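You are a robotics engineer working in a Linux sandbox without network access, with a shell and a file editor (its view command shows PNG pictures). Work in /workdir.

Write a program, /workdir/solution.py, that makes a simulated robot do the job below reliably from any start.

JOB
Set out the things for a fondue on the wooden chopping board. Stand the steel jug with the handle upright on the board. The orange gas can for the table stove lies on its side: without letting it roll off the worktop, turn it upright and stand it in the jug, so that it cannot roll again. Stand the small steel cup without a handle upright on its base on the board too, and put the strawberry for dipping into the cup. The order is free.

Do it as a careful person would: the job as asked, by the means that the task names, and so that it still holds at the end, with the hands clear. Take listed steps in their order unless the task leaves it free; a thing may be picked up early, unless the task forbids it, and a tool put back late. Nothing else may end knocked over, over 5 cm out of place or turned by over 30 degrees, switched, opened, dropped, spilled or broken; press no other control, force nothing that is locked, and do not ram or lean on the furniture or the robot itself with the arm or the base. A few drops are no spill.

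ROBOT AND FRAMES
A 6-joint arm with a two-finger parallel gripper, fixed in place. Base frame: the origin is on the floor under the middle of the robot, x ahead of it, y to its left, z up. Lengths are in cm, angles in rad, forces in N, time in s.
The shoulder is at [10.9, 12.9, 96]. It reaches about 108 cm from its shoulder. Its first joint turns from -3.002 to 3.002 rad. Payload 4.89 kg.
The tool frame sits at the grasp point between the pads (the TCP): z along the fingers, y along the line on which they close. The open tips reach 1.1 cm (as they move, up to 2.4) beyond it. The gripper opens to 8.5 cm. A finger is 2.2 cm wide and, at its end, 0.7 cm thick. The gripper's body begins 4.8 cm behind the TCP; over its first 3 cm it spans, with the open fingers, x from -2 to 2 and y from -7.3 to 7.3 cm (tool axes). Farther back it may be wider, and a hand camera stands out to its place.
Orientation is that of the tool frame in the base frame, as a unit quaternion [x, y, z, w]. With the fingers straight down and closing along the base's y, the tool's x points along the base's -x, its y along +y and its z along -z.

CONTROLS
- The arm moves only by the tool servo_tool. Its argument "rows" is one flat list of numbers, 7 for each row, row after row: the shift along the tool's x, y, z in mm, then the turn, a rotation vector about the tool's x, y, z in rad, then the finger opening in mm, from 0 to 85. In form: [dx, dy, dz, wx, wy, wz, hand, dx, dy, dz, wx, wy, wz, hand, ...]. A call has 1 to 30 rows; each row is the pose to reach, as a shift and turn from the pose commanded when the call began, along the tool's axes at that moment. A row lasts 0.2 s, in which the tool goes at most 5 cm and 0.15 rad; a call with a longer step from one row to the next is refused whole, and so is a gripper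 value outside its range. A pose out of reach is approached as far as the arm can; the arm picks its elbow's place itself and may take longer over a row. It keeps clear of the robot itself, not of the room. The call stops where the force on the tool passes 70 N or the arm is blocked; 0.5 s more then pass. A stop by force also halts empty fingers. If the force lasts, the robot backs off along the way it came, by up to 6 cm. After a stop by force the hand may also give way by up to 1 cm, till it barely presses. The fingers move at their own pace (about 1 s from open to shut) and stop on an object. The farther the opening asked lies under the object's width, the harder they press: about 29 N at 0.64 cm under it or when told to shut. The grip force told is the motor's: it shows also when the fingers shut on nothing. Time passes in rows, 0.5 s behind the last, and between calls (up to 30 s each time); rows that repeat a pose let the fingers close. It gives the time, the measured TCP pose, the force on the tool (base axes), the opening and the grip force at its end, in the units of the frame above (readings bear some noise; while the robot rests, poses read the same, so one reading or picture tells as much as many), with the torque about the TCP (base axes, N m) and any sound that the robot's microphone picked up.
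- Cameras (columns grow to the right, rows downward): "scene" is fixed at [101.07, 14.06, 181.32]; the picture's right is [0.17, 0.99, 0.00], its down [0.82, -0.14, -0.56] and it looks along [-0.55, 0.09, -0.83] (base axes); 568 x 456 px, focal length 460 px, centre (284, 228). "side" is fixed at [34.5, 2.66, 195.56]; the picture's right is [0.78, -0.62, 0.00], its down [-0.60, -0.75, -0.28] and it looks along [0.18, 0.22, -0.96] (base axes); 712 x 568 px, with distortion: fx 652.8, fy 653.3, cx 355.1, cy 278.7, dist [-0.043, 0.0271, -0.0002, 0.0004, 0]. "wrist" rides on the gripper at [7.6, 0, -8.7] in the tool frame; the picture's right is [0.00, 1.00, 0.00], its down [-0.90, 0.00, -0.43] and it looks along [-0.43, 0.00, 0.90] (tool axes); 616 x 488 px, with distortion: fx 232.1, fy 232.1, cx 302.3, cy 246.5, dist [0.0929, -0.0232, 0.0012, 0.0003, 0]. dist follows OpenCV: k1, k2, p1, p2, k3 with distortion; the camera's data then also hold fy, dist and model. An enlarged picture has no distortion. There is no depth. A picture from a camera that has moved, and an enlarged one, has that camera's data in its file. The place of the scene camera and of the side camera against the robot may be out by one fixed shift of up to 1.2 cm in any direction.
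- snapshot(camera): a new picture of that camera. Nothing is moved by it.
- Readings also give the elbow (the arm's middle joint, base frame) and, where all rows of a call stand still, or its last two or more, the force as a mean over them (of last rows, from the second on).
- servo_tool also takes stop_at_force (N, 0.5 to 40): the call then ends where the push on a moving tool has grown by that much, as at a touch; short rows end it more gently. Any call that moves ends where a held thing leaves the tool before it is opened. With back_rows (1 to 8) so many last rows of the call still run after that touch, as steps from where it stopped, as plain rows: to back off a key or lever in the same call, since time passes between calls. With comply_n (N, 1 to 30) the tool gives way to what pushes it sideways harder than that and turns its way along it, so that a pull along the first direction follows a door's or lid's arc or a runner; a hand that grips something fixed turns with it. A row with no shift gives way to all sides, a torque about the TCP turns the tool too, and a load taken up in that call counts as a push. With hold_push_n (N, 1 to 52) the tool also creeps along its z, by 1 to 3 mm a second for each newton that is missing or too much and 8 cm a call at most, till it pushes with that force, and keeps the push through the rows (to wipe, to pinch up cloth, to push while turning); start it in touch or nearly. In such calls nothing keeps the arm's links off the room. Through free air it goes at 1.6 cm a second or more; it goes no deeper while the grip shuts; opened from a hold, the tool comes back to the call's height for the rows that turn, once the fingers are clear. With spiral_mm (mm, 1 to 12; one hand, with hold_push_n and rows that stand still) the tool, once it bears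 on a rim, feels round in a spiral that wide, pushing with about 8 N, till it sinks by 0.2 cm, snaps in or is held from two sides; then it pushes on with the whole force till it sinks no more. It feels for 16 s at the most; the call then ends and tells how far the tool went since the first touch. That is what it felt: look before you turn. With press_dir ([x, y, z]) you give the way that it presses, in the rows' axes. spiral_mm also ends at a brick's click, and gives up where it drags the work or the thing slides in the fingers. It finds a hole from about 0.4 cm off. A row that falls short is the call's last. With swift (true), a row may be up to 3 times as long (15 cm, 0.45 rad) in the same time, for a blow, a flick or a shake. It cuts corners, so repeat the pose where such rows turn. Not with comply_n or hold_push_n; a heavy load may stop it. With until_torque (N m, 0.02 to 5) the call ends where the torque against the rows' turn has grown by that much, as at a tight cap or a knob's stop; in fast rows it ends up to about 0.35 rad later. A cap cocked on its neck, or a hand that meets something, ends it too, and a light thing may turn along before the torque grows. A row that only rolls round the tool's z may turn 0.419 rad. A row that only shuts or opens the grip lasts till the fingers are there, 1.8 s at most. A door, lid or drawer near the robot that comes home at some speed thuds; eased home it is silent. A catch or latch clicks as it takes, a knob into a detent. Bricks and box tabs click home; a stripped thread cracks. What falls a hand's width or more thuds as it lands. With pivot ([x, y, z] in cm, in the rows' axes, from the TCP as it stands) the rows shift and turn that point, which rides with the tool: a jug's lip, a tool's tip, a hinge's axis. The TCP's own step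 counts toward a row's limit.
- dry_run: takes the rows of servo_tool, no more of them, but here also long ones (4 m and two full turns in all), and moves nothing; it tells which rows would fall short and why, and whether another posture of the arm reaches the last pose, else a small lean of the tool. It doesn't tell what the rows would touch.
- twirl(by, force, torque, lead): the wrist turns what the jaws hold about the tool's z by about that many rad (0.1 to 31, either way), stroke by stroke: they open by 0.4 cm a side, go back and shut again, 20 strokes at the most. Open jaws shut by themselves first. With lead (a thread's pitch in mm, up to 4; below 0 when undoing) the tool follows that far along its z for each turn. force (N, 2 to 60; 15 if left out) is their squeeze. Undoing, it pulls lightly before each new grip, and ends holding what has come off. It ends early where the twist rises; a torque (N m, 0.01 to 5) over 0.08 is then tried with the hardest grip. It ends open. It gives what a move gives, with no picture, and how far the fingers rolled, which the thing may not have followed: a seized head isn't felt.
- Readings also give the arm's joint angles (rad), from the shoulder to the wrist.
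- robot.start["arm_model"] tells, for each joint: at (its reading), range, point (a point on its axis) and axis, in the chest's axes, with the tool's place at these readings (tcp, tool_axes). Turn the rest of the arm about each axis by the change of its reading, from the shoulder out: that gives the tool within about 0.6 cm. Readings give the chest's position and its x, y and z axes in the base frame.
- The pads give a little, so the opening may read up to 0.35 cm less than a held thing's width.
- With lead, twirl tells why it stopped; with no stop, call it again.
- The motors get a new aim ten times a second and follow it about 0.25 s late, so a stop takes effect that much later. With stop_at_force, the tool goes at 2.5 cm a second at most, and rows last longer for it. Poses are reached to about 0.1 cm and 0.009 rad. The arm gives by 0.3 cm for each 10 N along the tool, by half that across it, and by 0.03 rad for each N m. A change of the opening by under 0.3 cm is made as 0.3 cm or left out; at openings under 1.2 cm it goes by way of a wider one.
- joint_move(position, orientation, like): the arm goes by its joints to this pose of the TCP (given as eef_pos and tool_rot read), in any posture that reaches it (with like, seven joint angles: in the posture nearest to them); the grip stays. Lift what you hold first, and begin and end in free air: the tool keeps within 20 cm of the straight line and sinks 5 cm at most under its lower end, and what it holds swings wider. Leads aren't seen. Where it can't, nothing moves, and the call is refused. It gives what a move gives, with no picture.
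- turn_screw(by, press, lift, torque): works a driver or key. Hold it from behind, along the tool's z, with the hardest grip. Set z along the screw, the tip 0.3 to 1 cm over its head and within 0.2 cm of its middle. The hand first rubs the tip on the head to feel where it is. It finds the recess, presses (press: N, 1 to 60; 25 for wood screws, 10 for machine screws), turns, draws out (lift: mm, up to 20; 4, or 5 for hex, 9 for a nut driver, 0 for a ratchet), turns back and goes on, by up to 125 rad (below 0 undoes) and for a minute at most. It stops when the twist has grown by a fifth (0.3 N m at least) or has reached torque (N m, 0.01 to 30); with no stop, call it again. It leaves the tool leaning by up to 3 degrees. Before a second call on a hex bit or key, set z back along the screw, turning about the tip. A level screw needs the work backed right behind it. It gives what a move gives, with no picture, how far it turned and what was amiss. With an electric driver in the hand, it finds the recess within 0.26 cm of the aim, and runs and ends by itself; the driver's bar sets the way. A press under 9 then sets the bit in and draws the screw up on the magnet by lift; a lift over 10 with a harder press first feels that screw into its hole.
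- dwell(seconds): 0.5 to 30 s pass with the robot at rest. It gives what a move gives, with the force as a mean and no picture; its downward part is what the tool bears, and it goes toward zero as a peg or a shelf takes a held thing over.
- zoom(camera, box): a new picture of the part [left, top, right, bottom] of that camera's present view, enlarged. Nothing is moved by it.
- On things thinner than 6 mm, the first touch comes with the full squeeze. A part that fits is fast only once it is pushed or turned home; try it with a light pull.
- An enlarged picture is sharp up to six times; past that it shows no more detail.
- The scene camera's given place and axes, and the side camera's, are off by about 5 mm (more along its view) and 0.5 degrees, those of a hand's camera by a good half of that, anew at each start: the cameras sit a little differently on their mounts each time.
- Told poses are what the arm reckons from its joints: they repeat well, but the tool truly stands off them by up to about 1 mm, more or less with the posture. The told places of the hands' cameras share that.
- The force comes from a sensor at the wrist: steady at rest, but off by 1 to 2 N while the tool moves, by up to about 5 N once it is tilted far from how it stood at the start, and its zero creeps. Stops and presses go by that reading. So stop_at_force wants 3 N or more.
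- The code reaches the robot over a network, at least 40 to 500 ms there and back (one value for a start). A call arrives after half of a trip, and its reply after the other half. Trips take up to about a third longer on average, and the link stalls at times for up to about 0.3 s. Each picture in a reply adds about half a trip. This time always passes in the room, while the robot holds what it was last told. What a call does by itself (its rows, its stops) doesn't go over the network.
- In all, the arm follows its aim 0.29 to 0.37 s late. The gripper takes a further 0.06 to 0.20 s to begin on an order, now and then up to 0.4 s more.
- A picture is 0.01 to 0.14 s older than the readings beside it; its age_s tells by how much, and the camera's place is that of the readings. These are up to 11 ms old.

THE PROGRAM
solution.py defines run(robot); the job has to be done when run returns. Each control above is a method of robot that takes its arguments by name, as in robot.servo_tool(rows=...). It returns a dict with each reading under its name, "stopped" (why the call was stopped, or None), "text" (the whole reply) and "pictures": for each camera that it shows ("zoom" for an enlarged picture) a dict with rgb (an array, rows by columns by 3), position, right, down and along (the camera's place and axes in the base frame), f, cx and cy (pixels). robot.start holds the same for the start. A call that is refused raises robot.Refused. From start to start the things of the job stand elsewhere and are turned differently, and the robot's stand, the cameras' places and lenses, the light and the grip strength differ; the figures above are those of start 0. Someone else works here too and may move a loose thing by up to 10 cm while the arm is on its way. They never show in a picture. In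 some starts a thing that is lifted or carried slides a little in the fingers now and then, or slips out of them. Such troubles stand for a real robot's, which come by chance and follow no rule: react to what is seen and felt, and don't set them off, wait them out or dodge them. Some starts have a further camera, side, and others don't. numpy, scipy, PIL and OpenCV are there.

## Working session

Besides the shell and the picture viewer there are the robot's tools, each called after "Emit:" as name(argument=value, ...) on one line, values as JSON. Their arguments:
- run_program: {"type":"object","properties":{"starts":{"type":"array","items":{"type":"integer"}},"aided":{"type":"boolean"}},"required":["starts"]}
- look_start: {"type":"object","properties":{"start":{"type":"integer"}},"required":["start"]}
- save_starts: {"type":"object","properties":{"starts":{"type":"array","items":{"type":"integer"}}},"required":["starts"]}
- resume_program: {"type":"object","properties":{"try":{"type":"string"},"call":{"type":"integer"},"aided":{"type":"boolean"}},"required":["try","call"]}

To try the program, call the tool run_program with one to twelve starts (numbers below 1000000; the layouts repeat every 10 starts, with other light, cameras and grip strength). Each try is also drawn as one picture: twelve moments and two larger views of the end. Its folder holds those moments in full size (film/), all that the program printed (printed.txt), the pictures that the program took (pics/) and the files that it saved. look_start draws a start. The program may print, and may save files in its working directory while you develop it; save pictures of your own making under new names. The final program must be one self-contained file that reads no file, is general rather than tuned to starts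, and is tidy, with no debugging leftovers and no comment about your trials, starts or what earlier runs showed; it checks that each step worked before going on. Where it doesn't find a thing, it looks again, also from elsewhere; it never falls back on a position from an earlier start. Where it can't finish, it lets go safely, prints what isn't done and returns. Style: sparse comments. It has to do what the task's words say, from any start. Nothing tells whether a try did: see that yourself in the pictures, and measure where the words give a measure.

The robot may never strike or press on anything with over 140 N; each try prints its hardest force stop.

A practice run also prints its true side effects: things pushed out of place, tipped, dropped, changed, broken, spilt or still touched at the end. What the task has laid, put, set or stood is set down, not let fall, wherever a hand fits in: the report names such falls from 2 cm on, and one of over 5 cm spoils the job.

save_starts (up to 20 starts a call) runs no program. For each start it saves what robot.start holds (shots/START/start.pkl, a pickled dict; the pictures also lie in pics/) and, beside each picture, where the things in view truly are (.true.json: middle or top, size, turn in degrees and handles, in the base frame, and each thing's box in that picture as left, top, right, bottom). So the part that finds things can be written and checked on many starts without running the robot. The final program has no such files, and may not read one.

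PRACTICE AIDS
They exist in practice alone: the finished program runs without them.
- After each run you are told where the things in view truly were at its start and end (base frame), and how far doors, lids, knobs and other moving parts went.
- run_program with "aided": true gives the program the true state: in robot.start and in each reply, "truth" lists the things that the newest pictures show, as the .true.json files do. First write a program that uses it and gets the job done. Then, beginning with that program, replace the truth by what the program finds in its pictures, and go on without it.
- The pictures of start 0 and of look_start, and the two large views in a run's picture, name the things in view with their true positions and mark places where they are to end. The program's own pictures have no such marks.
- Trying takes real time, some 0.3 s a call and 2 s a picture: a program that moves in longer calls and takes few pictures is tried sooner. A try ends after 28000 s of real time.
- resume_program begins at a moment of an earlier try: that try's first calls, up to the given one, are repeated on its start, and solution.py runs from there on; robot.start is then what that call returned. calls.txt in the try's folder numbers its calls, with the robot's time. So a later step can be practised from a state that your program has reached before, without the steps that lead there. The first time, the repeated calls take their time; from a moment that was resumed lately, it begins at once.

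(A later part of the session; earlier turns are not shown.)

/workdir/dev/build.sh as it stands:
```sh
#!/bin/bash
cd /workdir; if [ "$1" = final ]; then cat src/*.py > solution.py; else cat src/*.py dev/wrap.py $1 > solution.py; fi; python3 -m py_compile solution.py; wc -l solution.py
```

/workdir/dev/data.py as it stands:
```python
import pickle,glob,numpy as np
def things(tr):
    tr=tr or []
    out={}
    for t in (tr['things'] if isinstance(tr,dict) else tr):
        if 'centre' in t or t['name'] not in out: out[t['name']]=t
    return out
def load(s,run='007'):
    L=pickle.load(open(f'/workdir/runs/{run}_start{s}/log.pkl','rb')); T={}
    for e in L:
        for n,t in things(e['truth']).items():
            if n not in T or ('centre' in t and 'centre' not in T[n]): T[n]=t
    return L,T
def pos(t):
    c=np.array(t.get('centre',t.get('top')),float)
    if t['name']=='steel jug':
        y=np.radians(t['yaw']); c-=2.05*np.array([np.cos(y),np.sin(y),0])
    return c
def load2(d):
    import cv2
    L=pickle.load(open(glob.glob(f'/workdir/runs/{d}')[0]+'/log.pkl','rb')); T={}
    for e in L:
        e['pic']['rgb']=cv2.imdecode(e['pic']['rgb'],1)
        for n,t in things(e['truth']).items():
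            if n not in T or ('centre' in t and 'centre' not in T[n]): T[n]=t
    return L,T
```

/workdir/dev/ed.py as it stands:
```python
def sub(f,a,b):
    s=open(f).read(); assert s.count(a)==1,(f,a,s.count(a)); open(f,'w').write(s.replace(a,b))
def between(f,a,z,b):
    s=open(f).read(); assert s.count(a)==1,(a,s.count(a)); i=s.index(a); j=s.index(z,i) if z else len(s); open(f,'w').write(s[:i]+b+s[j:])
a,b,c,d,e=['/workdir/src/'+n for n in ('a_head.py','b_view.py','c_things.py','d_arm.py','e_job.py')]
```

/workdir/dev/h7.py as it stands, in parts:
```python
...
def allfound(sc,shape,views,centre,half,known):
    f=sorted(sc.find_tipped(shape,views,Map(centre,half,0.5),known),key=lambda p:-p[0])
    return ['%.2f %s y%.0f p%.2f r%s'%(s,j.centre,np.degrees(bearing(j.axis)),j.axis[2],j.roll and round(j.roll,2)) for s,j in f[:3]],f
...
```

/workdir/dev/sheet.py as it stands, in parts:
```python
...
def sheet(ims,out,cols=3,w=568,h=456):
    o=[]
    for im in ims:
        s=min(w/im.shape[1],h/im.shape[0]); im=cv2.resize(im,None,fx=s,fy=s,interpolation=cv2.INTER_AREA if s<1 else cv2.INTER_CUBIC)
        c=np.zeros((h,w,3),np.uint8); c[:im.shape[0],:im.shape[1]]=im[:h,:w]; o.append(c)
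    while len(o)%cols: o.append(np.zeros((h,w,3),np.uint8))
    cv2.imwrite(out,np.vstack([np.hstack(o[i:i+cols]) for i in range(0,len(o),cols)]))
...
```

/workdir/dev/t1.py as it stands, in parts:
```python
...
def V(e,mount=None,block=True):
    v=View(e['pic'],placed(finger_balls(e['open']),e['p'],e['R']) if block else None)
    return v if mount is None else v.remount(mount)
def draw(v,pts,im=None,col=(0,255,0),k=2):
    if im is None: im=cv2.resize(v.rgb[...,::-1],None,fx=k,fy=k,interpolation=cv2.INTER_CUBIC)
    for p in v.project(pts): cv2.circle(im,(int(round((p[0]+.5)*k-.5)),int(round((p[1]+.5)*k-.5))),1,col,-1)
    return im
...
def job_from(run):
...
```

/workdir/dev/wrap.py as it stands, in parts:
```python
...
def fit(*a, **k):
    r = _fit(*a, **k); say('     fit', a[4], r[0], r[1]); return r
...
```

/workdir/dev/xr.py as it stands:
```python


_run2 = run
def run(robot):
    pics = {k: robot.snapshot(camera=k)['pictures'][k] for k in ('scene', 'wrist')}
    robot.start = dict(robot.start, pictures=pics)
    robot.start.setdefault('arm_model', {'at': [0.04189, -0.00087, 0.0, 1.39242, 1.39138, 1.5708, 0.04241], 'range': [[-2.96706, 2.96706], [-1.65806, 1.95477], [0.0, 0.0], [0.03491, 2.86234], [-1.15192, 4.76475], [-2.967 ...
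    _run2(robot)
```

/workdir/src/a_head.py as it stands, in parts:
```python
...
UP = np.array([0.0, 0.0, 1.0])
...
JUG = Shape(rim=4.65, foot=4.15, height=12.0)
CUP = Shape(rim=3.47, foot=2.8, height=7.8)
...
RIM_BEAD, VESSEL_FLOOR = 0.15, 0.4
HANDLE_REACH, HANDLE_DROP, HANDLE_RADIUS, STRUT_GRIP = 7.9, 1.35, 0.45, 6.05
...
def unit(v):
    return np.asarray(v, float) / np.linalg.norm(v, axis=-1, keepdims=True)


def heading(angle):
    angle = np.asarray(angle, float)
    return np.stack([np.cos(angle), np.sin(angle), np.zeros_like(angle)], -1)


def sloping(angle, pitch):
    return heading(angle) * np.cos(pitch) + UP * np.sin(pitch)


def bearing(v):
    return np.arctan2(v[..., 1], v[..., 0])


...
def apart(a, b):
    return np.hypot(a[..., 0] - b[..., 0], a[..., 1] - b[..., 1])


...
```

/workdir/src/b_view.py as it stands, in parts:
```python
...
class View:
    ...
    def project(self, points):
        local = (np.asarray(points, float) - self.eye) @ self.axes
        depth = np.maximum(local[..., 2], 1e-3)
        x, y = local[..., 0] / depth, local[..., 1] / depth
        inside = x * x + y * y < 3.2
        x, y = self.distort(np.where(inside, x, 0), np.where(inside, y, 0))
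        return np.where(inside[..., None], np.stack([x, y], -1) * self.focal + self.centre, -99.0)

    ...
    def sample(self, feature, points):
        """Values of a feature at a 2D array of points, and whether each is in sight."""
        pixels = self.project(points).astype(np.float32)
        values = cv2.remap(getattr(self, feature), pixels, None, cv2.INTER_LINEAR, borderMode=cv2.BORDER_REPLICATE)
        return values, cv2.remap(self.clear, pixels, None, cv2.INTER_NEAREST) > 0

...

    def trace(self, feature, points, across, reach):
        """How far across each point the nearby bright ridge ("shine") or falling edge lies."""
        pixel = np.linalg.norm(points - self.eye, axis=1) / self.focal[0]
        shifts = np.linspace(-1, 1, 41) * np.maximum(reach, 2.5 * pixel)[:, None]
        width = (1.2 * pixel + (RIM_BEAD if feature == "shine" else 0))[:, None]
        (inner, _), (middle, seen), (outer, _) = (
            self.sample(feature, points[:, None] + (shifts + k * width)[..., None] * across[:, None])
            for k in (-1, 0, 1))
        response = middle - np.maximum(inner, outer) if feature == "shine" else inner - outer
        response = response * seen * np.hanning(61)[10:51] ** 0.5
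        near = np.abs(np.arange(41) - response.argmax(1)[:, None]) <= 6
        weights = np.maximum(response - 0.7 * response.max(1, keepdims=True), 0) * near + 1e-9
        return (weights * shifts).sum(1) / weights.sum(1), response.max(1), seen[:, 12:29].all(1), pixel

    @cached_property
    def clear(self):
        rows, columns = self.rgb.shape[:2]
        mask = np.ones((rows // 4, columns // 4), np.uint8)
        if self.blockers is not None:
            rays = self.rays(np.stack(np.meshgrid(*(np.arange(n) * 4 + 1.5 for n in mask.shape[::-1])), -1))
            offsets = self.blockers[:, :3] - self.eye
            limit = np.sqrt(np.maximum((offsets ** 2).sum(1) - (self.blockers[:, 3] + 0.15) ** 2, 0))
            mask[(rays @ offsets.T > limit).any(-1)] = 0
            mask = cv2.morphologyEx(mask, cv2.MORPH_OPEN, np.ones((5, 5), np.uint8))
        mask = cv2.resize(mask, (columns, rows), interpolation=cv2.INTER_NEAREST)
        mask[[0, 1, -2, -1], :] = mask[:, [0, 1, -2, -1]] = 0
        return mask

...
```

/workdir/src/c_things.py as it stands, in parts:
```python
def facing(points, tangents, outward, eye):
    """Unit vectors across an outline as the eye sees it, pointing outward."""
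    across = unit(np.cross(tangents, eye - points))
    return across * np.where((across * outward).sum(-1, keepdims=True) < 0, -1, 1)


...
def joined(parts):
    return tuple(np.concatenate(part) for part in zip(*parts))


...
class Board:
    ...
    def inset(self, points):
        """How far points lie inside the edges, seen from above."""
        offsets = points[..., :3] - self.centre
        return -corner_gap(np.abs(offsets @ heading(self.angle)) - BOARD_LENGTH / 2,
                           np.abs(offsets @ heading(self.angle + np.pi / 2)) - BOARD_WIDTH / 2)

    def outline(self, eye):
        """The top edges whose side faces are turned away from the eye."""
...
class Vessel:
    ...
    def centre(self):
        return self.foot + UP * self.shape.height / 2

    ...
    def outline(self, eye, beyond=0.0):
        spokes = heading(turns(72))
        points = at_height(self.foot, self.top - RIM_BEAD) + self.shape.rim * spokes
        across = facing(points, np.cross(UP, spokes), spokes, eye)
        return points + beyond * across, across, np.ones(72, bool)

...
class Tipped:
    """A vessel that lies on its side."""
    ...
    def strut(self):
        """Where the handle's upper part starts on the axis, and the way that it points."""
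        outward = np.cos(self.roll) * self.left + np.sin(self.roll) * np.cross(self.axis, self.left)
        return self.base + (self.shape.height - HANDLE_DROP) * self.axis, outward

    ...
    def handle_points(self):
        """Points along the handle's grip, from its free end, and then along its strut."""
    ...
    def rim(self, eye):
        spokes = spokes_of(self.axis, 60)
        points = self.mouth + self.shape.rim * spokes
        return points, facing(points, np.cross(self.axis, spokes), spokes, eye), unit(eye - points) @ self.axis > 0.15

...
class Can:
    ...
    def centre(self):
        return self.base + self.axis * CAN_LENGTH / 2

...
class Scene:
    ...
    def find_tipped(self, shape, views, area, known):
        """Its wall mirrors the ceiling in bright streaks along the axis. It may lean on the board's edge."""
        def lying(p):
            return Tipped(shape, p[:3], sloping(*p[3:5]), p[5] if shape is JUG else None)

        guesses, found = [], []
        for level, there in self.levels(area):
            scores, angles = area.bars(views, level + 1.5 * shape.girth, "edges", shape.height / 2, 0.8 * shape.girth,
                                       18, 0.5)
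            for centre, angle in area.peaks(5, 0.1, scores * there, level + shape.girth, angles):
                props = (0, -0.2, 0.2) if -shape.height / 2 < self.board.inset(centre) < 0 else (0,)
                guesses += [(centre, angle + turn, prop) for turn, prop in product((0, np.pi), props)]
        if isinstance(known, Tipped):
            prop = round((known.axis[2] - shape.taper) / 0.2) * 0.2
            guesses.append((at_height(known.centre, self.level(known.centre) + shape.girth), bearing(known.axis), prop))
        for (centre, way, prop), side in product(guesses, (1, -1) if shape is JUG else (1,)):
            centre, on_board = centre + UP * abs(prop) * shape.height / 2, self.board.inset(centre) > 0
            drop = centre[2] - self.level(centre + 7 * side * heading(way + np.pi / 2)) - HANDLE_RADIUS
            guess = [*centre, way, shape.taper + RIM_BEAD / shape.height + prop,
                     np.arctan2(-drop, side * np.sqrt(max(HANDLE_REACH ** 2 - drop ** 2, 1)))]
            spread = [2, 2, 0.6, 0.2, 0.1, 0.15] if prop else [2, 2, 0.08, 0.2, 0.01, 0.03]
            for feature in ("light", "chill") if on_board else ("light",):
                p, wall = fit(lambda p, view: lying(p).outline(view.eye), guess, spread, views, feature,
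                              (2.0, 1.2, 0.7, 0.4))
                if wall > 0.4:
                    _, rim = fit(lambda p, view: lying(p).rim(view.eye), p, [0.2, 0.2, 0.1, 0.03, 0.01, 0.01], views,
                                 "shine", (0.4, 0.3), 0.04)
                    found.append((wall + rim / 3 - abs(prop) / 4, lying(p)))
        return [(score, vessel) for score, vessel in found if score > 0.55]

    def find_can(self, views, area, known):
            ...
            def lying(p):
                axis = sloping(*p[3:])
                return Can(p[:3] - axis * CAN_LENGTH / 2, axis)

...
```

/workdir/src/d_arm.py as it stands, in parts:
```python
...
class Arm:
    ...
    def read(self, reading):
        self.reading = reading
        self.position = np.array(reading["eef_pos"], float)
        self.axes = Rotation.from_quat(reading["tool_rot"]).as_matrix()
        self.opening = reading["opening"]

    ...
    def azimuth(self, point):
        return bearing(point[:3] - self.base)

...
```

```bash
cd /workdir; python3 - <<'EOF'
exec(open('dev/ed.py').read())
between(c,"        for sign in () if self.roll is None else (-1, 1):","    def rim(self, eye):",'''        return joined(parts if self.roll is None else parts + [self.handle(eye)])

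    def handle(self, eye):
        points, outward = self.handle_points(), self.strut[1]
        across = facing(points, np.array([self.axis] * 10 + [outward] * 6), outward + self.axis, eye)
        aside = ((points - self.centre) * unit(np.cross(eye - points, self.axis))).sum(1)
        in_sight = (np.abs(aside) > self.shape.rim + 0.5) | (unit(eye - points) @ outward > 0)
        return joined([(points + HANDLE_RADIUS * sign * across, sign * across, in_sight) for sign in (-1, 1)])

''')
between(c,"                if wall > 0.4:\n","    def find_can(self",'''                if wall > 0.4:
                    parts = [(Tipped.rim, "shine", 0.04)] + [(Tipped.handle, feature, 0.1)] * (shape is JUG)
                    details = [fit(lambda p, view: part(lying(p), view.eye), p, [0.2, 0.2, 0.1, 0.03, 0.01, 0.01],
                                   views, sign, (0.4, 0.3), contrast)[1] for part, sign, contrast in parts]
                    found.append((wall + sum(details) / 3 - abs(prop) / 4, lying(p)))
        return [(score, vessel) for score, vessel in found if score > 0.6]

''')
EOF
python3 dev/h7.py | cut -c1-200; dev/build.sh dev/xr.py
```

```text
022_start34 ({'name': 'steel jug', 'centre': [68.8, 31.8, 94.0], 'size': [13.7, 9.6, 12.0], 'yaw': 174.0, 'tilt': 87, 'foot_top_z': [86.1, 101.8]}, {'name': 'jug', 'top': [70.2, 26.1, 94.6], 'size': [
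['1.32 [70.49 31.68 95.01] y86 p0.06 r-0.51', '0.91 [70.51 31.67 94.98] y87 p0.06 r-2.61', '0.66 [70.48 31.57 95.01] y-89 p0.05 r-2.62'] 7.9s
    1 ['1.28 [70.49 31.66 95.  ] y86 p0.05 r-0.53', '1.28 [70.48 31.67 95.  ] y86 p0.05 r-0.53', '0.92 [70.39 31.68 95.01] y87 p0.05 r-2.61'] 1.2s
    2 ['1.18 [70.42 31.63 95.01] y87 p0.06 r-0.53', '1.18 [70.41 31.64 95.01] y87 p0.06 r-0.53', '0.90 [70.39 31.6  95.01] y87 p0.06 r-2.61'] 1.5s
    3 ['0.84 [70.46 31.39 95.  ] y86 p0.06 r-0.53', '0.83 [70.45 31.4  95.  ] y86 p0.06 r-0.53'] 1.2s
    4 ['1.07 [70.41 31.5  95.01] y87 p0.06 r-0.52', '1.06 [70.41 31.5  95.  ] y87 p0.06 r-0.52', '0.69 [70.55 31.47 95.  ] y87 p0.06 r-2.61'] 1.0s
    5 ['1.19 [70.46 31.68 95.01] y87 p0.05 r-0.53', '1.19 [70.46 31.68 95.01] y87 p0.05 r-0.53', '0.81 [70.49 31.68 95.01] y87 p0.05 r-2.61'] 0.9s
    6 ['1.40 [70.55 31.8  95.  ] y87 p0.05 r-0.53', '1.40 [70.56 31.81 95.  ] y87 p0.05 r-0.53', '1.05 [70.56 31.82 95.  ] y87 p0.05 r-2.61'] 1.1s
    8 ['1.26 [70.75 31.71 94.99] y86 p0.06 r-0.53', '0.85 [70.63 31.77 94.99] y87 p0.06 r-2.61'] 0.8s
    9 ['1.07 [70.84 31.64 94.98] y85 p0.06 r-0.53', '0.64 [70.57 31.8  94.98] y88 p0.06 r-2.61'] 0.8s
    10 ['1.08 [70.86 31.61 95.  ] y85 p0.06 r-0.53', '0.67 [70.59 31.76 94.98] y88 p0.06 r-2.61'] 0.8s
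    11 ['0.95 [70.97 31.54 95.  ] y85 p0.05 r-0.52'] 0.3s
021_start34 ({'name': 'steel jug', 'centre': [68.8, 31.8, 94.0], 'size': [13.7, 9.6, 12.0], 'yaw': 174.0, 'tilt': 87, 'foot_top_z': [86.1, 101.8]}, {'name': 'jug', 'top': [70.2, 26.1, 94.6], 'size': [
['1.44 [70.45 31.67 95.05] y86 p0.06 r-0.51', '1.02 [70.48 31.65 95.03] y86 p0.06 r-2.62', '0.74 [70.42 31.76 95.08] y-88 p0.05 r-2.62'] 7.8s
    11 ['1.30 [70.44 31.66 95.06] y86 p0.05 r-0.53', '1.30 [70.43 31.68 95.06] y86 p0.05 r-0.53', '0.95 [70.35 31.7  95.06] y87 p0.05 r-2.61'] 1.3s
    12 ['1.26 [70.47 31.63 95.07] y86 p0.05 r-0.54', '1.23 [70.44 31.63 95.07] y86 p0.05 r-0.54', '0.90 [70.46 31.64 95.07] y86 p0.05 r-2.61'] 1.4s
    13 ['1.03 [70.32 31.41 95.06] y86 p0.06 r-0.53', '1.02 [70.32 31.41 95.06] y87 p0.06 r-0.53', '0.78 [70.33 31.39 95.06] y86 p0.06 r-2.61'] 1.4s
    14 ['1.17 [70.38 31.55 95.07] y87 p0.06 r-0.52', '1.14 [70.39 31.54 95.07] y87 p0.06 r-0.52', '0.72 [70.55 31.52 95.07] y86 p0.06 r-2.62'] 0.9s
    15 ['1.21 [70.41 31.7  95.06] y86 p0.05 r-0.53', '1.21 [70.41 31.7  95.06] y86 p0.05 r-0.53', '0.83 [70.44 31.69 95.06] y86 p0.05 r-2.61'] 0.8s
    16 ['1.01 [70.57 31.75 95.06] y87 p0.05 r-0.53'] 0.6s
021_start45 ({'name': 'steel cup', 'centre': [66.8, -3.7, 93.6], 'size': [7.2, 7.2, 7.8], 'yaw': -16.0, 'tilt': 86, 'foot_top_z': [88.6, 98.5]}, {'name': 'jug', 'top': [34.4, 43.6, 93.4], 'size': [5.7
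['0.90 [66.88 -3.71 93.62] y-98 p0.10 rNone'] 3.0s
    26 [] 0.1s
    27 ['0.81 [66.78 -3.69 93.62] y-98 p0.11 rNone', '0.79 [66.77 -3.68 93.62] y-98 p0.11 rNone'] 0.2s
    28 ['0.89 [66.87 -3.69 93.63] y-97 p0.10 rNone', '0.89 [66.87 -3.7  93.63] y-97 p0.10 rNone', '0.61 [66.94 -3.41 93.62] y98 p0.10 rNone'] 0.2s
    29 ['1.00 [66.92 -3.73 93.63] y-97 p0.10 rNone', '1.00 [66.93 -3.73 93.63] y-98 p0.10 rNone'] 0.2s
    30 [] 0.1s
    31 [] 0.0s
1707 solution.py
```

Emit:
resume_program(try="021_start34", call=32, aided=true)

```text
start 34: the program ran to its end; ended at 604 s after 242 calls; force stops 0; side effects: jug tipped; picture: runs/023_start34/film.png
truly, at the start (base frame, cm): steel jug middle [71.6, 21.6, 96.5], turned 141.0 degrees; chopping board top [33.0, 36.4, 92.9], turned -33.0 degrees; butane cartridge middle [52.9, 54.6, 93.7], turned 45.0 degrees; steel cup middle [66.4, 8.6, 94.4], turned 126.0 degrees; strawberry middle [50.1, -2.8, 91.5], turned -125.0 degrees
truly, at the end (base frame, cm): steel jug middle [31.1, 43.0, 96.5], turned 167.0 degrees; chopping board top [33.0, 36.4, 92.9], turned -33.0 degrees; butane cartridge middle [52.9, 54.6, 93.7], turned 45.0 degrees; jug top [31.8, 37.1, 97.1], turned 167.0 degrees; steel cup middle [42.9, 30.0, 96.9], turned 127.0 degrees; strawberry middle [43.2, 29.8, 94.4], turned -79.0 degrees
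Setback: the jug is out of sight.
Setback: the jug is out of sight.
Setback: the jug is out of sight.
Setback: the jug is out of sight.
Setback: the jug is out of sight.
Setback: the jug is out of sight.
Setback: the jug is out of sight.
Not done: the jug is not on the board.
Not done: the gas can is not standing in the jug.
```

```bash
cd /workdir; grep -v "fit " runs/023_start34/log.txt | grep -v "> holds\|< travel" | sed -n '32,112p' | cut -c1-250 | grep -v "^> take_stock\|^> sight"
```

```text
> home_in jug [w163 c24]
> travel [62.09, 37.15, 105.16, -0.1, 0.5] [w163 c24]
  #19 servo_tool 13  t 111.6 [62.09, 37.21, 105.14] op 8.53 0.0 F [-0.9, -2.3, -2.1]  
  #20 snapshot pic 8
< sight (0.2741087032748918, Tipped(shape=Shape(rim=4.65, foot=4.15, height=12.0), centre=array([70.77, 31.71, 94.99]), axis=array([0.07, 1.  , 0.06]), roll=np.float64(-0.5340262195972134)))
> travel [62.47, 37.22, 98.49, -0.1, 0.5] [w213 c25]
  #21 servo_tool 5  t 114.5 [62.52, 37.18, 98.54] op 8.53 0.1 F [-0.8, -2.5, -1.5]  
  #22 snapshot pic 9
< sight (0.20724032147718596, Tipped(shape=Shape(rim=4.65, foot=4.15, height=12.0), centre=array([70.95, 31.61, 95.01]), axis=array([0.08, 1.  , 0.06]), roll=np.float64(-0.5327274158791717)))
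  #23 servo_tool 2  t 116.5 [62.68, 37.2, 98.44] op 3.19 0.0 F [-1.4, -2.3, -0.7]  
  #24 servo_tool 2  t 117.8 [62.68, 37.18, 98.45] op 3.19 0.0 F [-1.16, -2.42, -0.93]  
  #25 servo_tool 12 5 t 121.0 [65.25, 36.92, 93.7] op 3.19 0.2 F [-0.3, -2.7, -1.1]  
  #26 snapshot pic 10
< sight (0.09178606424501583, Tipped(shape=Shape(rim=4.65, foot=4.15, height=12.0), centre=array([71.02, 31.55, 95.01]), axis=array([0.1 , 0.99, 0.05]), roll=np.float64(-0.5238330530272324)))
< home_in Grasp(pose=array([65.32, 36.9 , 93.69, -0.11,  0.5 ]), opening=3.2, widths=(0.15, 1.7), depth=4.0, way=array([-0.48,  0.05,  0.88]), final=False)
  #27 servo_tool 2  t 123.2 [65.26, 36.93, 93.72] op 1.2 40.5 F [0.07, -2.41, -0.95]  
> take jug [w254 c26]
< holds True
  #28 servo_tool 7  t 125.5 [65.27, 36.92, 98.74] op 1.15 40.8 F [-0.4, -2.6, -2.9]  
< holds True
< take None
> set_on_board [w260 c26]
> travel [28.04, 48.46, 98.68, -0.11, 0.5] [w261 c27]
  #29 servo_tool 25  t 132.9 [30.89, 47.51, 98.54] op 1.15 41.1 F [0.4, -2.4, -2.3]  
  #30 servo_tool 3  t 134.3 [28.04, 48.43, 98.7] op 1.15 41.1 F [-0.2, -3.3, -2.7]  
< holds True
> lower [28.04, 48.46, 96.18, -0.11, 0.5] 2.8 [w282 c27]
  #31 servo_tool 22 4.5 t 137.6 [28.1, 48.47, 96.19] op 1.15 40.7 F [0.6, -2.6, -1.0] stopped in row 13: the force on the tool 
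< holds True
< lower None
> let_go [-0.48, 0.05, 0.87] [w290 c27]
  #32 servo_tool 2  t 139.2 [28.1, 48.46, 96.2] op 3.23 0.0 F [-0.19, -2.95, -1.39]  
  #33 servo_tool 7  t 141.4 [25.4, 48.76, 100.97] op 3.23 0.1 F [-0.4, -3.0, -1.7]  
< let_go None
  #34 servo_tool 3  t 142.8 [25.31, 48.76, 107.5] op 3.23 0.1 F [-0.4, -2.5, -1.9]  
  #35 snapshot pic 11
< sight (0.8559381592138928, Tipped(shape=Shape(rim=4.65, foot=4.15, height=12.0), centre=array([32.94, 42.8 , 97.48]), axis=array([0.19, 0.98, 0.06]), roll=np.float64(-0.5334865511762491)))
< set_on_board None
> home_in jug [w311 c29]
> travel [39.08, 51.11, 108.99, 1.38, -0.74] [w311 c29]
  #36 servo_tool 19  t 149.3 [39.09, 51.14, 109.04] op 8.53 0.1 F [-2.2, -1.0, -0.2]  
  #37 snapshot pic 12
< sight (None, Tipped(shape=Shape(rim=4.65, foot=4.15, height=12.0), centre=array([32.94, 42.8 , 97.48]), axis=array([0.19, 0.98, 0.06]), roll=np.float64(-0.5334865511762491)))
< home_in SETBACK the jug is out of sight
> recover [w336 c30]
  #38 servo_tool 12 8 t 154.2 [39.05, 51.09, 114.48] op 8.53 0.0 F [-1.3, -1.1, -0.8]  
< recover None
> travel [27.19, 45.28, 135.02, 1.13, 0.0] [w352 c30]
  #39 servo_tool 9  t 156.9 [27.23, 45.34, 135.01] op 8.53 0.0 F [0.5, 0.6, 0.1]  
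  #40 snapshot pic 13
> travel [45.29, 30.91, 135.02, 0.67, 0.0] [w362 c31]
  #41 servo_tool 7  t 159.3 [45.33, 30.79, 135.11] op 8.53 0.0 F [-0.2, -0.2, -0.3]  
  #42 servo_tool 2  t 160.5 [45.25, 30.93, 135.01] op 8.53 0.1 F [-0.1, 0.2, 0.6]  
  #43 snapshot pic 14
> travel [54.99, 9.93, 135.02, 0.2, 0.0] [w378 c31]
  #44 servo_tool 7  t 163.0 [54.88, 9.9, 135.11] op 8.53 0.0 F [0.3, 0.1, 0.4]  
  #45 snapshot pic 15
> travel [74.59, 13.91, 135.02, 0.2, 0.25] [w386 c31]
  #46 servo_tool 7  t 165.4 [74.6, 13.93, 134.92] op 8.53 0.1 F [-0.5, -1.4, -0.4]  
  #47 snapshot pic 16
> travel [61.01, 43.28, 135.02, 0.67, 0.25] [w393 c31]
  #48 servo_tool 11  t 168.6 [60.87, 43.21, 135.18] op 8.53 0.0 F [0.5, -1.0, 0.4]  
  #49 servo_tool 2  t 169.8 [61.04, 43.25, 134.96] op 8.53 0.0 F [0.4, -1.3, 0.2]  
  #50 snapshot pic 17
> travel [35.67, 63.4, 135.02, 1.13, 0.25] [w410 c31]
  #51 servo_tool 11  t 173.1 [35.7, 63.45, 135.02] op 8.53 0.1 F [0.7, -0.3, 0.6]  
  #52 snapshot pic 18
< take_stock ({'jug': Tipped(shape=Shape(rim=4.65, foot=4.15, height=12.0), centre=array([32.81, 42.6 , 97.51]), axis=array([0.19, 0.98, 0.06]), roll=np.float64(-0.4967854634040428)), 'can': Can(base=array([46.36, 61.09, 93.72]), axis=array([ 0.71, -
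> home_in cup [w437 c47]
> travel [66.39, 8.65, 107.4, 1.05, 0.0] [w438 c47]
  #53 servo_tool 19  t 194.5 [66.39, 8.64, 107.41] op 8.53 0.0 F [0.1, -0.3, 0.4]  
  #54 snapshot pic 19
< sight (0.08306658185688165, V([66.36  8.57 90.51] hNone))
> travel [66.36, 8.57, 100.91, 1.05, 0.0] [w500 c48]
```

```bash
cd /workdir; cat > dev/h8.py <<'EOF'
exec(open('dev/t1.py').read())
def show(v,j,k=1.5):
    p,_,u=j.outline(v.eye); im=draw(v,p[u],k=k)
    p,_,u=j.rim(v.eye); im=draw(v,p[u],im,(255,0,0),k=k)
    c=v.project(j.centre)*k
    return cv2.getRectSubPix(im,(560,450),(float(c[0]),float(c[1])))
if __name__=='__main__':
    L,T=load2('023_start34')
    j=Tipped(JUG,np.array([32.85,42.6,97.45]),unit([0.19,0.98,0.055]),-0.52)
    sheet([show(V(L[i],L[9]['mount']),j) for i in (11,12,13,14,17,18)],'v/a.png',3,560,450)
EOF
python3 dev/h8.py; grep -A40 "pic 12$" runs/023_start34/log.txt | grep fit | sort -k9 | cut -c1-100 | head -40
```

```text
     fit chill [24.56, 34.48, 93.05] 0.32
     fit shine [24.56, 34.48, 93.05] 0.0
     fit shine [42.44, 54.05, 90.52] 0.0
     fit light [15.1, 58.74, 96.25, 2.86, -0.16, -0.72] 0.0
     fit light [15.1, 58.74, 96.25, 2.86, -0.16, -2.42] 0.0
     fit light [15.44, 57.8, 95.0, 2.79, 0.05, -0.53] 0.0
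     fit light [15.44, 57.8, 95.0, 2.79, 0.05, -2.61] 0.0
     fit light [15.44, 57.8, 96.2, 2.79, 0.25, -0.72] 0.0
     fit light [43.94, 56.8, 95.0, 2.27, 0.05, -2.61] 0.0
     fit light [43.94, 56.8, 95.0, 5.41, 0.05, -0.53] 0.0
     fit light [46.77, 45.69, 95.0, 5.76, 0.05, -0.53] 0.0
     fit light [46.88, 45.85, 95.0, 5.72, 0.05, -2.95] 0.0
     fit light [46.96, 43.54, 97.15, 6.09, 0.29, -2.79] 0.0
     fit light [47.16, 45.4, 96.21, 2.63, -0.15, -0.35] 0.0
     fit light [47.16, 45.4, 96.21, 2.63, -0.15, -2.42] 0.0
     fit light [47.44, 45.3, 95.0, 2.62, 0.05, -0.19] 0.0
     fit light [47.44, 45.3, 96.2, 2.62, 0.25, -0.35] 0.0
     fit light [47.44, 45.3, 96.2, 2.62, 0.25, -2.42] 0.0
     fit light [49.17, 53.99, 95.0, 2.24, 0.05, -0.54] 0.0
     fit light [49.44, 54.3, 95.0, 2.44, 0.05, -2.61] 0.0
     fit light [49.44, 54.3, 95.0, 5.59, 0.05, -0.53] 0.0
     fit light [49.66, 45.39, 96.36, 5.66, -0.14, -0.72] 0.0
     fit light [49.66, 45.39, 96.36, 5.66, -0.14, -2.79] 0.0
     fit light [38.48, 49.82, 96.3, 0.0, 0.22, -2.79] 0.08
     fit light [37.75, 52.27, 95.0, -0.11, 0.05, -2.95] 0.1
     fit light [37.8, 52.28, 95.0, -0.11, 0.05, -0.53] 0.11
     fit light [38.48, 49.82, 96.3, 0.0, 0.22, -0.72] 0.11
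     fit light [47.35, 42.02, 96.23, 5.97, 0.24, -0.72] 0.13
     fit light [38.18, 52.04, 96.27, 3.08, -0.1, -0.32] 0.15
     fit light [42.33, 55.5, 95.0, 2.36, 0.05, -0.53] 0.16
     fit light [38.1, 52.03, 95.0, 3.15, 0.05, -0.19] 0.17
     fit light [38.26, 51.11, 96.5, 3.03, -0.13, -2.42] 0.17
     fit light [38.27, 52.09, 95.0, 3.22, 0.05, -2.61] 0.17
     fit light [42.42, 55.83, 95.0, 5.56, 0.05, -2.61] 0.17
     fit light [37.87, 52.11, 96.5, 3.25, 0.23, -0.35] 0.18
     fit light [39.25, 48.97, 96.56, -0.06, -0.13, -2.79] 0.2
     fit light [37.88, 52.15, 96.45, 3.27, 0.21, -2.42] 0.21
     fit light [39.23, 49.01, 96.59, -0.05, -0.13, -0.68] 0.23
     fit light [45.75, 45.91, 95.0, 2.43, 0.05, -2.61] 0.23
     fit light [50.51, 54.82, 95.0, 5.58, 0.05, -2.61] 0.24
```

View /workdir/v/a.png

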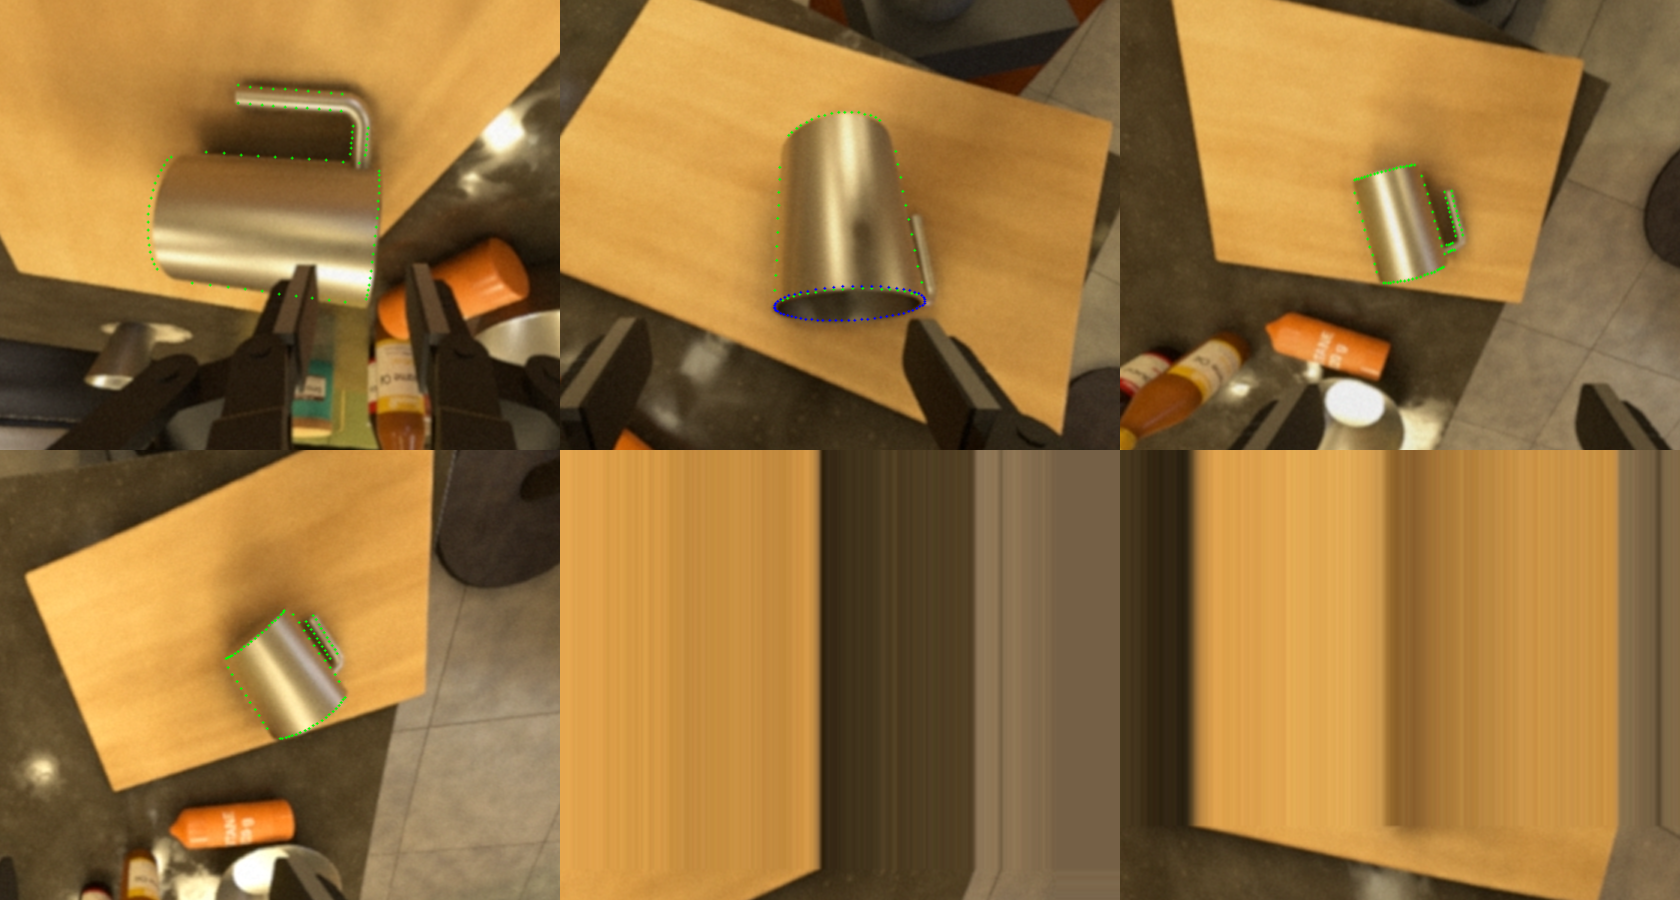

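```bash
cd /workdir; python3 - <<'EOF'
exec(open('dev/ed.py').read())
between(b,"    def trace(self, feature","        near = np.abs",'''    def trace(self, features, points, across, reach):
        """How far across each point the nearby bright ridge ("shine") or falling edge of any feature lies."""
        pixel = np.linalg.norm(points - self.eye, axis=1) / self.focal[0]
        shifts = np.linspace(-1, 1, 41) * np.maximum(reach, 2.5 * pixel)[:, None]
        responses = []
        for feature in features.split():
            width = (1.2 * pixel + (RIM_BEAD if feature == "shine" else 0))[:, None]
            (inner, _), (middle, seen), (outer, _) = (
                self.sample(feature, points[:, None] + (shifts + k * width)[..., None] * across[:, None])
                for k in (-1, 0, 1))
            responses.append(middle - np.maximum(inner, outer) if feature == "shine" else inner - outer)
        response = np.max(responses, 0) * seen * np.hanning(61)[10:51] ** 0.5
''')
sub(b,'''    @cached_property
    def shine(self):''','''    @cached_property
    def shade(self):
        return -self.light

    @cached_property
    def shine(self):''')
EOF
cat > dev/h9.py <<'EOF'
exec(open('dev/t1.py').read())
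rng=np.random.default_rng(0)
def lying(p): return Tipped(JUG,p[:3],sloping(*p[3:5]),p[5])
for run,idx,p0 in (('023_start34',None,[32.85,42.6,97.48,np.radians(79),0.054,-0.52]),('022_start34',(1,2,5,6,8,9,11),[70.76,31.66,95.0,np.radians(85.4),0.054,-0.52])):
    L,T=load2(run); M=L[9]['mount']
    if idx is None:
        import re; txt=open(f'runs/{run}/log.txt').read(); idx=[11,12,13,14]+[int(m) for m in re.findall(r'> sight jug.*\n.*pic (\d+)',txt)][-3:]
    for i in idx:
        v=V(L[i],M); row=[]
        for f in ('light','chill','shade','chill shade','chill light','chill shade light'):
            res=[fit(lambda p,view: lying(p).outline(view.eye),np.array(p0)+rng.normal(0,[.6,.6,0,.06,0,0]),[2,2,.08,.2,.01,.03],[v],f,(2,1.2,.7,.4)) for _ in range(5)]
            row.append('%s %.2f e%.2f'%(f,np.median([r[1] for r in res]),np.max([np.linalg.norm(lying(r[0]).mouth-lying(np.array(p0)).mouth) for r in res])))
        print(i,' | '.join(row))
EOF
python3 dev/h9.py
```

```text
11 light 0.63 e0.22 | chill 0.51 e1.11 | shade 0.44 e1.32 | chill shade 0.62 e0.98 | chill light 0.93 e0.23 | chill shade light 0.95 e0.23
12 light 0.46 e0.97 | chill 0.25 e1.57 | shade 0.42 e1.54 | chill shade 0.29 e1.57 | chill light 0.62 e0.39 | chill shade light 0.76 e0.16
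13 light 0.54 e0.17 | chill 0.64 e0.20 | shade 0.27 e0.71 | chill shade 0.68 e0.18 | chill light 0.88 e0.12 | chill shade light 0.89 e0.13
14 light 0.57 e0.14 | chill 0.44 e0.45 | shade 0.29 e1.47 | chill shade 0.56 e0.52 | chill light 0.78 e0.10 | chill shade light 0.79 e0.48
58 light 0.48 e0.55 | chill 0.35 e1.47 | shade 0.37 e1.22 | chill shade 0.42 e1.47 | chill light 0.82 e0.13 | chill shade light 0.76 e0.10
65 light 0.48 e0.56 | chill 0.33 e1.49 | shade 0.40 e1.34 | chill shade 0.38 e1.50 | chill light 0.84 e0.37 | chill shade light 0.76 e0.21
72 light 0.50 e0.61 | chill 0.33 e1.52 | shade 0.37 e1.43 | chill shade 0.49 e1.52 | chill light 0.83 e0.39 | chill shade light 0.71 e0.25
1 light 0.95 e0.41 | chill 0.14 e1.80 | shade 0.19 e1.76 | chill shade 0.33 e1.92 | chill light 0.95 e0.41 | chill shade light 0.96 e0.38
2 light 0.89 e0.54 | chill 0.00 e1.10 | shade 0.31 e1.94 | chill shade 0.22 e1.92 | chill light 0.89 e0.55 | chill shade light 0.92 e0.53
5 light 0.87 e0.41 | chill 0.00 e1.70 | shade 0.32 e1.62 | chill shade 0.36 e1.58 | chill light 0.87 e0.41 | chill shade light 0.92 e0.40
6 light 0.97 e0.42 | chill 0.23 e1.95 | shade 0.57 e1.88 | chill shade 0.57 e1.84 | chill light 0.97 e0.42 | chill shade light 0.98 e0.41
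8 light 0.93 e0.13 | chill 0.20 e1.46 | shade 0.24 e1.36 | chill shade 0.22 e1.50 | chill light 0.93 e0.13 | chill shade light 0.94 e0.13
9 light 0.73 e0.05 | chill 0.18 e1.30 | shade 0.27 e1.71 | chill shade 0.21 e1.44 | chill light 0.73 e0.05 | chill shade light 0.77 e0.06
11 light 0.65 e0.23 | chill 0.16 e2.62 | shade 0.25 e3.03 | chill shade 0.44 e1.72 | chill light 0.72 e0.16 | chill shade light 0.83 e0.32
```

```bash
cd /workdir; python3 - <<'EOF'
exec(open('dev/ed.py').read())
between(c,"            for feature in (\"light\", \"chill\") if on_board","    def find_can(self",'''            p, wall = fit(lambda p, view: lying(p).outline(view.eye), guess, spread, views, FEATS, (2.0, 1.2, 0.7, 0.4))
            if wall > 0.45:
                parts = [(Tipped.rim, "shine", 0.04)] + [(Tipped.handle, "light chill", 0.1)] * (shape is JUG)
                details = [fit(lambda p, view: part(lying(p), view.eye), p, [0.2, 0.2, 0.1, 0.03, 0.01, 0.01],
                               views, features, (0.4, 0.3), contrast)[1] for part, features, contrast in parts]
                found.append((wall + sum(details) / 3 - abs(prop) / 4, lying(p)))
        return [(score, vessel) for score, vessel in found if score > 0.6]

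''')
sub(c,"            centre, on_board = centre + UP * abs(prop) * shape.height / 2, self.board.inset(centre) > 0\n","            centre = centre + UP * abs(prop) * shape.height / 2\n")
EOF
cat > dev/h10.py <<'EOF'
__name__='x'; exec(open('dev/h7.py').read())
from multiprocessing import Pool
def one(arg):
    global FEATS
    run,name,sv=arg; FEATS='light chill'
    job,L,T=job_from(run); sc=job.scene; shape=JUG if name=='jug' else CUP
    sv=sv or range(len(L)-6,len(L)); views=[V(L[i],job.arm.mount) for i in sv]
    middle=np.mean([v.eye for v in views],0); middle+=12*heading(job.arm.azimuth(middle)); out=[run+' '+name]
    for FEATS in ('light chill','light chill shade'):
        s,f=allfound(sc,shape,views,middle,65,None)
        keep=[]
        for sco,j in f:
            if all(apart(j.centre,k.centre)>2 or j.axis@k.axis<0.8 for _,k in keep): keep.append((sco,j))
        out.append('   '+FEATS+': '+' | '.join('%.2f %s y%.0f'%(s,j.centre.round(0),np.degrees(bearing(j.axis))) for s,j in keep[:4]))
    return '\n'.join(out)
args=[('022_start34','jug',range(1,7)),('023_start34','jug',range(13,19)),('021_start45','cup',None)]+[(r,n,range(1,7)) for r in ('021_start30','021_start33','021_start39','021_start41','019_start37') for n in('jug','cup')]
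import os
print(os.cpu_count())
for a in args: print(one(a))
EOF
time python3 dev/h10.py
```

```text
2
022_start34 jug
   light chill: 1.34 [70. 32. 95.] y86 | 0.67 [70. 32. 95.] y-89
   light chill shade: 1.37 [71. 32. 95.] y86 | 0.71 [70. 32. 95.] y-88
023_start34 jug
   light chill: 1.14 [33. 43. 98.] y79
   light chill shade: 1.14 [33. 43. 97.] y79
021_start45 cup
   light chill: 0.89 [67. -4. 94.] y-98
   light chill shade: 0.93 [67. -4. 94.] y-97
021_start30 jug
   light chill: 
   light chill shade: 
021_start30 cup
   light chill: 
   light chill shade: 
021_start33 jug
   light chill: 
   light chill shade: 
021_start33 cup
   light chill: 
   light chill shade: 
021_start39 jug
   light chill: 
   light chill shade: 
021_start39 cup
   light chill: 
   light chill shade: 
021_start41 jug
   light chill: 
   light chill shade: 
021_start41 cup
   light chill: 
   light chill shade: 
019_start37 jug
   light chill: 
   light chill shade: 
019_start37 cup
   light chill: 
   light chill shade: 
real	4m15.571s
user	4m11.727s
sys	0m5.207s
```

```bash
cd /workdir; sed -i 's/views, FEATS, (2.0, 1.2, 0.7, 0.4))/views, "light chill shade",\n                          (2.0, 1.2, 0.7, 0.4))/' src/c_things.py; dev/build.sh dev/xr.py; sed -n '64,74p' runs/023_start34/calls.txt
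```

```text
1712 solution.py
64 134.3 s servo_tool
65 137.6 s servo_tool
66 139.2 s servo_tool
67 141.4 s servo_tool
68 142.8 s servo_tool
69 142.9 s snapshot
70 149.3 s servo_tool
71 149.5 s snapshot
72 154.2 s servo_tool
73 156.9 s servo_tool
74 157.0 s snapshot
```

Emit:
resume_program(try="023_start34", call=73, aided=true)

```text
start 34: the program ran to its end; ended at 712 s after 252 calls; force stops 0; side effects: jug tipped; picture: runs/024_start34/film.png
truly, at the start (base frame, cm): steel jug middle [71.6, 21.6, 96.5], turned 141.0 degrees; chopping board top [33.0, 36.4, 92.9], turned -33.0 degrees; butane cartridge middle [52.9, 54.6, 93.7], turned 45.0 degrees; steel cup middle [66.4, 8.6, 94.4], turned 126.0 degrees; strawberry middle [50.1, -2.8, 91.5], turned -125.0 degrees
truly, at the end (base frame, cm): steel jug middle [31.1, 42.9, 96.5], turned 167.0 degrees; chopping board top [33.0, 36.4, 92.9], turned -33.0 degrees; butane cartridge middle [52.9, 54.6, 93.7], turned 45.0 degrees; jug top [31.8, 37.0, 97.1], turned 167.0 degrees; steel cup middle [43.0, 30.0, 96.9], turned 126.0 degrees; strawberry middle [43.2, 29.9, 94.4], turned -94.0 degrees; sesame oil bottle middle [69.3, 49.5, 102.0], turned -106.0 degrees
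Setback: no clear way for the hand.
Setback: no clear way for the hand.
Setback: no clear way for the hand.
Setback: no clear way for the hand.
Setback: no clear way for the hand.
Setback: no clear way for the hand.
Setback: no clear way for the hand.
Setback: no clear way for the hand.
Not done: the jug is not on the board.
Not done: the gas can is not standing in the jug.
```

```bash
cd /workdir; grep -v "fit " runs/024_start34/log.txt | grep -v "> holds\|< travel" | sed -n '30,62p' | cut -c1-250 | grep -v "^> take_stock\|^> sight"
```

```text
< take_stock ({'jug': Tipped(shape=Shape(rim=4.65, foot=4.15, height=12.0), centre=array([32.77, 42.52, 97.49]), axis=array([0.19, 0.98, 0.06]), roll=np.float64(-0.5026429798875782)), 'can': Can(base=array([46.32, 61.09, 93.67]), axis=array([ 0.71, -
> home_in jug [w502 c28]
> travel [38.93, 50.78, 109.06, 1.38, -0.74] [w502 c28]
  #19 servo_tool 11  t 210.7 [38.76, 50.9, 109.02] op 8.53 0.1 F [-1.5, -1.6, 0.3]  
  #20 servo_tool 2  t 211.9 [39.04, 50.75, 109.08] op 8.53 0.1 F [-1.3, -1.2, -0.1]  
  #21 snapshot pic 8
< sight (0.1816581468733561, Tipped(shape=Shape(rim=4.65, foot=4.15, height=12.0), centre=array([32.93, 42.61, 97.49]), axis=array([0.2 , 0.98, 0.06]), roll=np.float64(-0.5345962575105562)))
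> travel [39.19, 50.82, 102.5, 1.36, -0.74] [w543 c31]
< home_in SETBACK no clear way for the hand
> recover [w544 c31]
  #22 servo_tool 12 8 t 217.8 [39.02, 50.76, 114.5] op 8.53 0.0 F [-1.4, -1.6, -0.4]  
< recover None
> travel [27.19, 45.28, 135.03, 1.13, 0.0] [w556 c31]
  #23 servo_tool 9  t 220.5 [27.14, 45.3, 135.03] op 8.53 0.0 F [0.2, -0.2, -0.4]  
  #24 snapshot pic 9
> travel [45.29, 30.91, 135.03, 0.67, 0.0] [w563 c31]
  #25 servo_tool 7  t 222.9 [45.25, 30.82, 135.06] op 8.53 0.0 F [-0.8, 0.0, 0.2]  
  #26 snapshot pic 10
> travel [54.99, 9.93, 135.03, 0.2, 0.0] [w570 c31]
  #27 servo_tool 7  t 225.3 [55.04, 9.95, 135.06] op 8.53 0.1 F [-0.3, 0.8, 0.3]  
  #28 snapshot pic 11
> travel [74.59, 13.91, 135.03, 0.2, 0.25] [w577 c31]
  #29 servo_tool 7  t 227.9 [74.54, 13.96, 134.88] op 8.53 0.1 F [0.1, -1.4, -0.7]  
  #30 servo_tool 2  t 229.1 [74.62, 13.95, 135.03] op 8.53 0.0 F [0.1, -1.6, -0.1]  
  #31 snapshot pic 12
> travel [61.01, 43.28, 135.03, 0.67, 0.25] [w587 c31]
  #32 servo_tool 11  t 232.3 [61.04, 43.28, 135.17] op 8.53 0.1 F [1.1, -1.2, -0.4]  
  #33 snapshot pic 13
> travel [35.67, 63.4, 135.03, 1.13, 0.25] [w595 c31]
  #34 servo_tool 11  t 235.6 [35.58, 63.28, 135.1] op 8.53 0.1 F [1.1, -0.6, -0.4]  
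  #35 servo_tool 2  t 236.8 [35.66, 63.36, 135.03] op 8.53 0.0 F [0.6, -0.9, -0.1]  
```

```bash
cd /workdir; for r in 021_start38 021_start33 022_start34 023_start34 024_start34; do echo $r $(grep -o "\[w[0-9]* c[0-9]*\]" runs/$r/log.txt | tail -1) $(stat -c %y runs/$r/film.png); done; grep -v "fit " runs/024_start34/log.txt | grep -o "^> [a-z_]* .*\[w[0-9]* c[0-9]*\]" | head -14; uptime; ps aux --sort=-%cpu | head -5
```

```text
021_start38 [w435 c14] 1970-01-01 00:00:00.000000000 +0000
021_start33 [w840 c52] 1970-01-01 00:00:00.000000000 +0000
022_start34 [w2461 c106] 1970-01-01 00:00:00.000000000 +0000
023_start34 [w2152 c191] 1970-01-01 00:00:00.000000000 +0000
024_start34 [w2474 c199] 1970-01-01 00:00:00.000000000 +0000
> travel [30.62, 41.2, 135.33, 1.03, 0.0] [w362 c1]
> travel [46.51, 25.74, 135.33, 0.57, 0.0] [w369 c1]
> travel [53.75, 4.79, 135.33, 0.1, 0.0] [w381 c1]
> travel [73.65, 6.79, 135.33, 0.1, 0.25] [w396 c1]
> travel [63.39, 36.46, 135.33, 0.57, 0.25] [w407 c1]
> travel [40.89, 58.36, 135.33, 1.03, 0.25] [w419 c1]
> take_stock [w430 c1]
> calibrate [w443 c14]
> travel [30.22, 29.76, 101.33, 1.18, 0.0] [w443 c14]
> take_stock [w488 c15]
> home_in jug [w502 c28]
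> travel [38.93, 50.78, 109.06, 1.38, -0.74] [w502 c28]
> sight jug [w540 c28]
> travel [39.19, 50.82, 102.5, 1.36, -0.74] [w543 c31]
 04:06:51 up 15:57,  0 users,  load average: 0.06, 0.13, 0.10
USER       PID %CPU %MEM    VSZ   RSS TTY      STAT START   TIME COMMAND
root         1  0.3  0.3  65688 13544 ?        S<Ll Dec27   3:12 /process_api --firecracker-init --addr 0.0.0.0:2024 --max-ws-buffer-size 32768 --block-local-connections --log-vsock-port 5002 --control-vsock-port 5001 --listen-vsock-port 2024 --tcp-readiness-only --auth-required
root      5355  0.3  0.0      0     0 ?        I    01:11   0:35 [kdamond.0]
root      6029  0.0  0.0      0     0 ?        I    02:32   0:00 [kworker/1:2-events]
```

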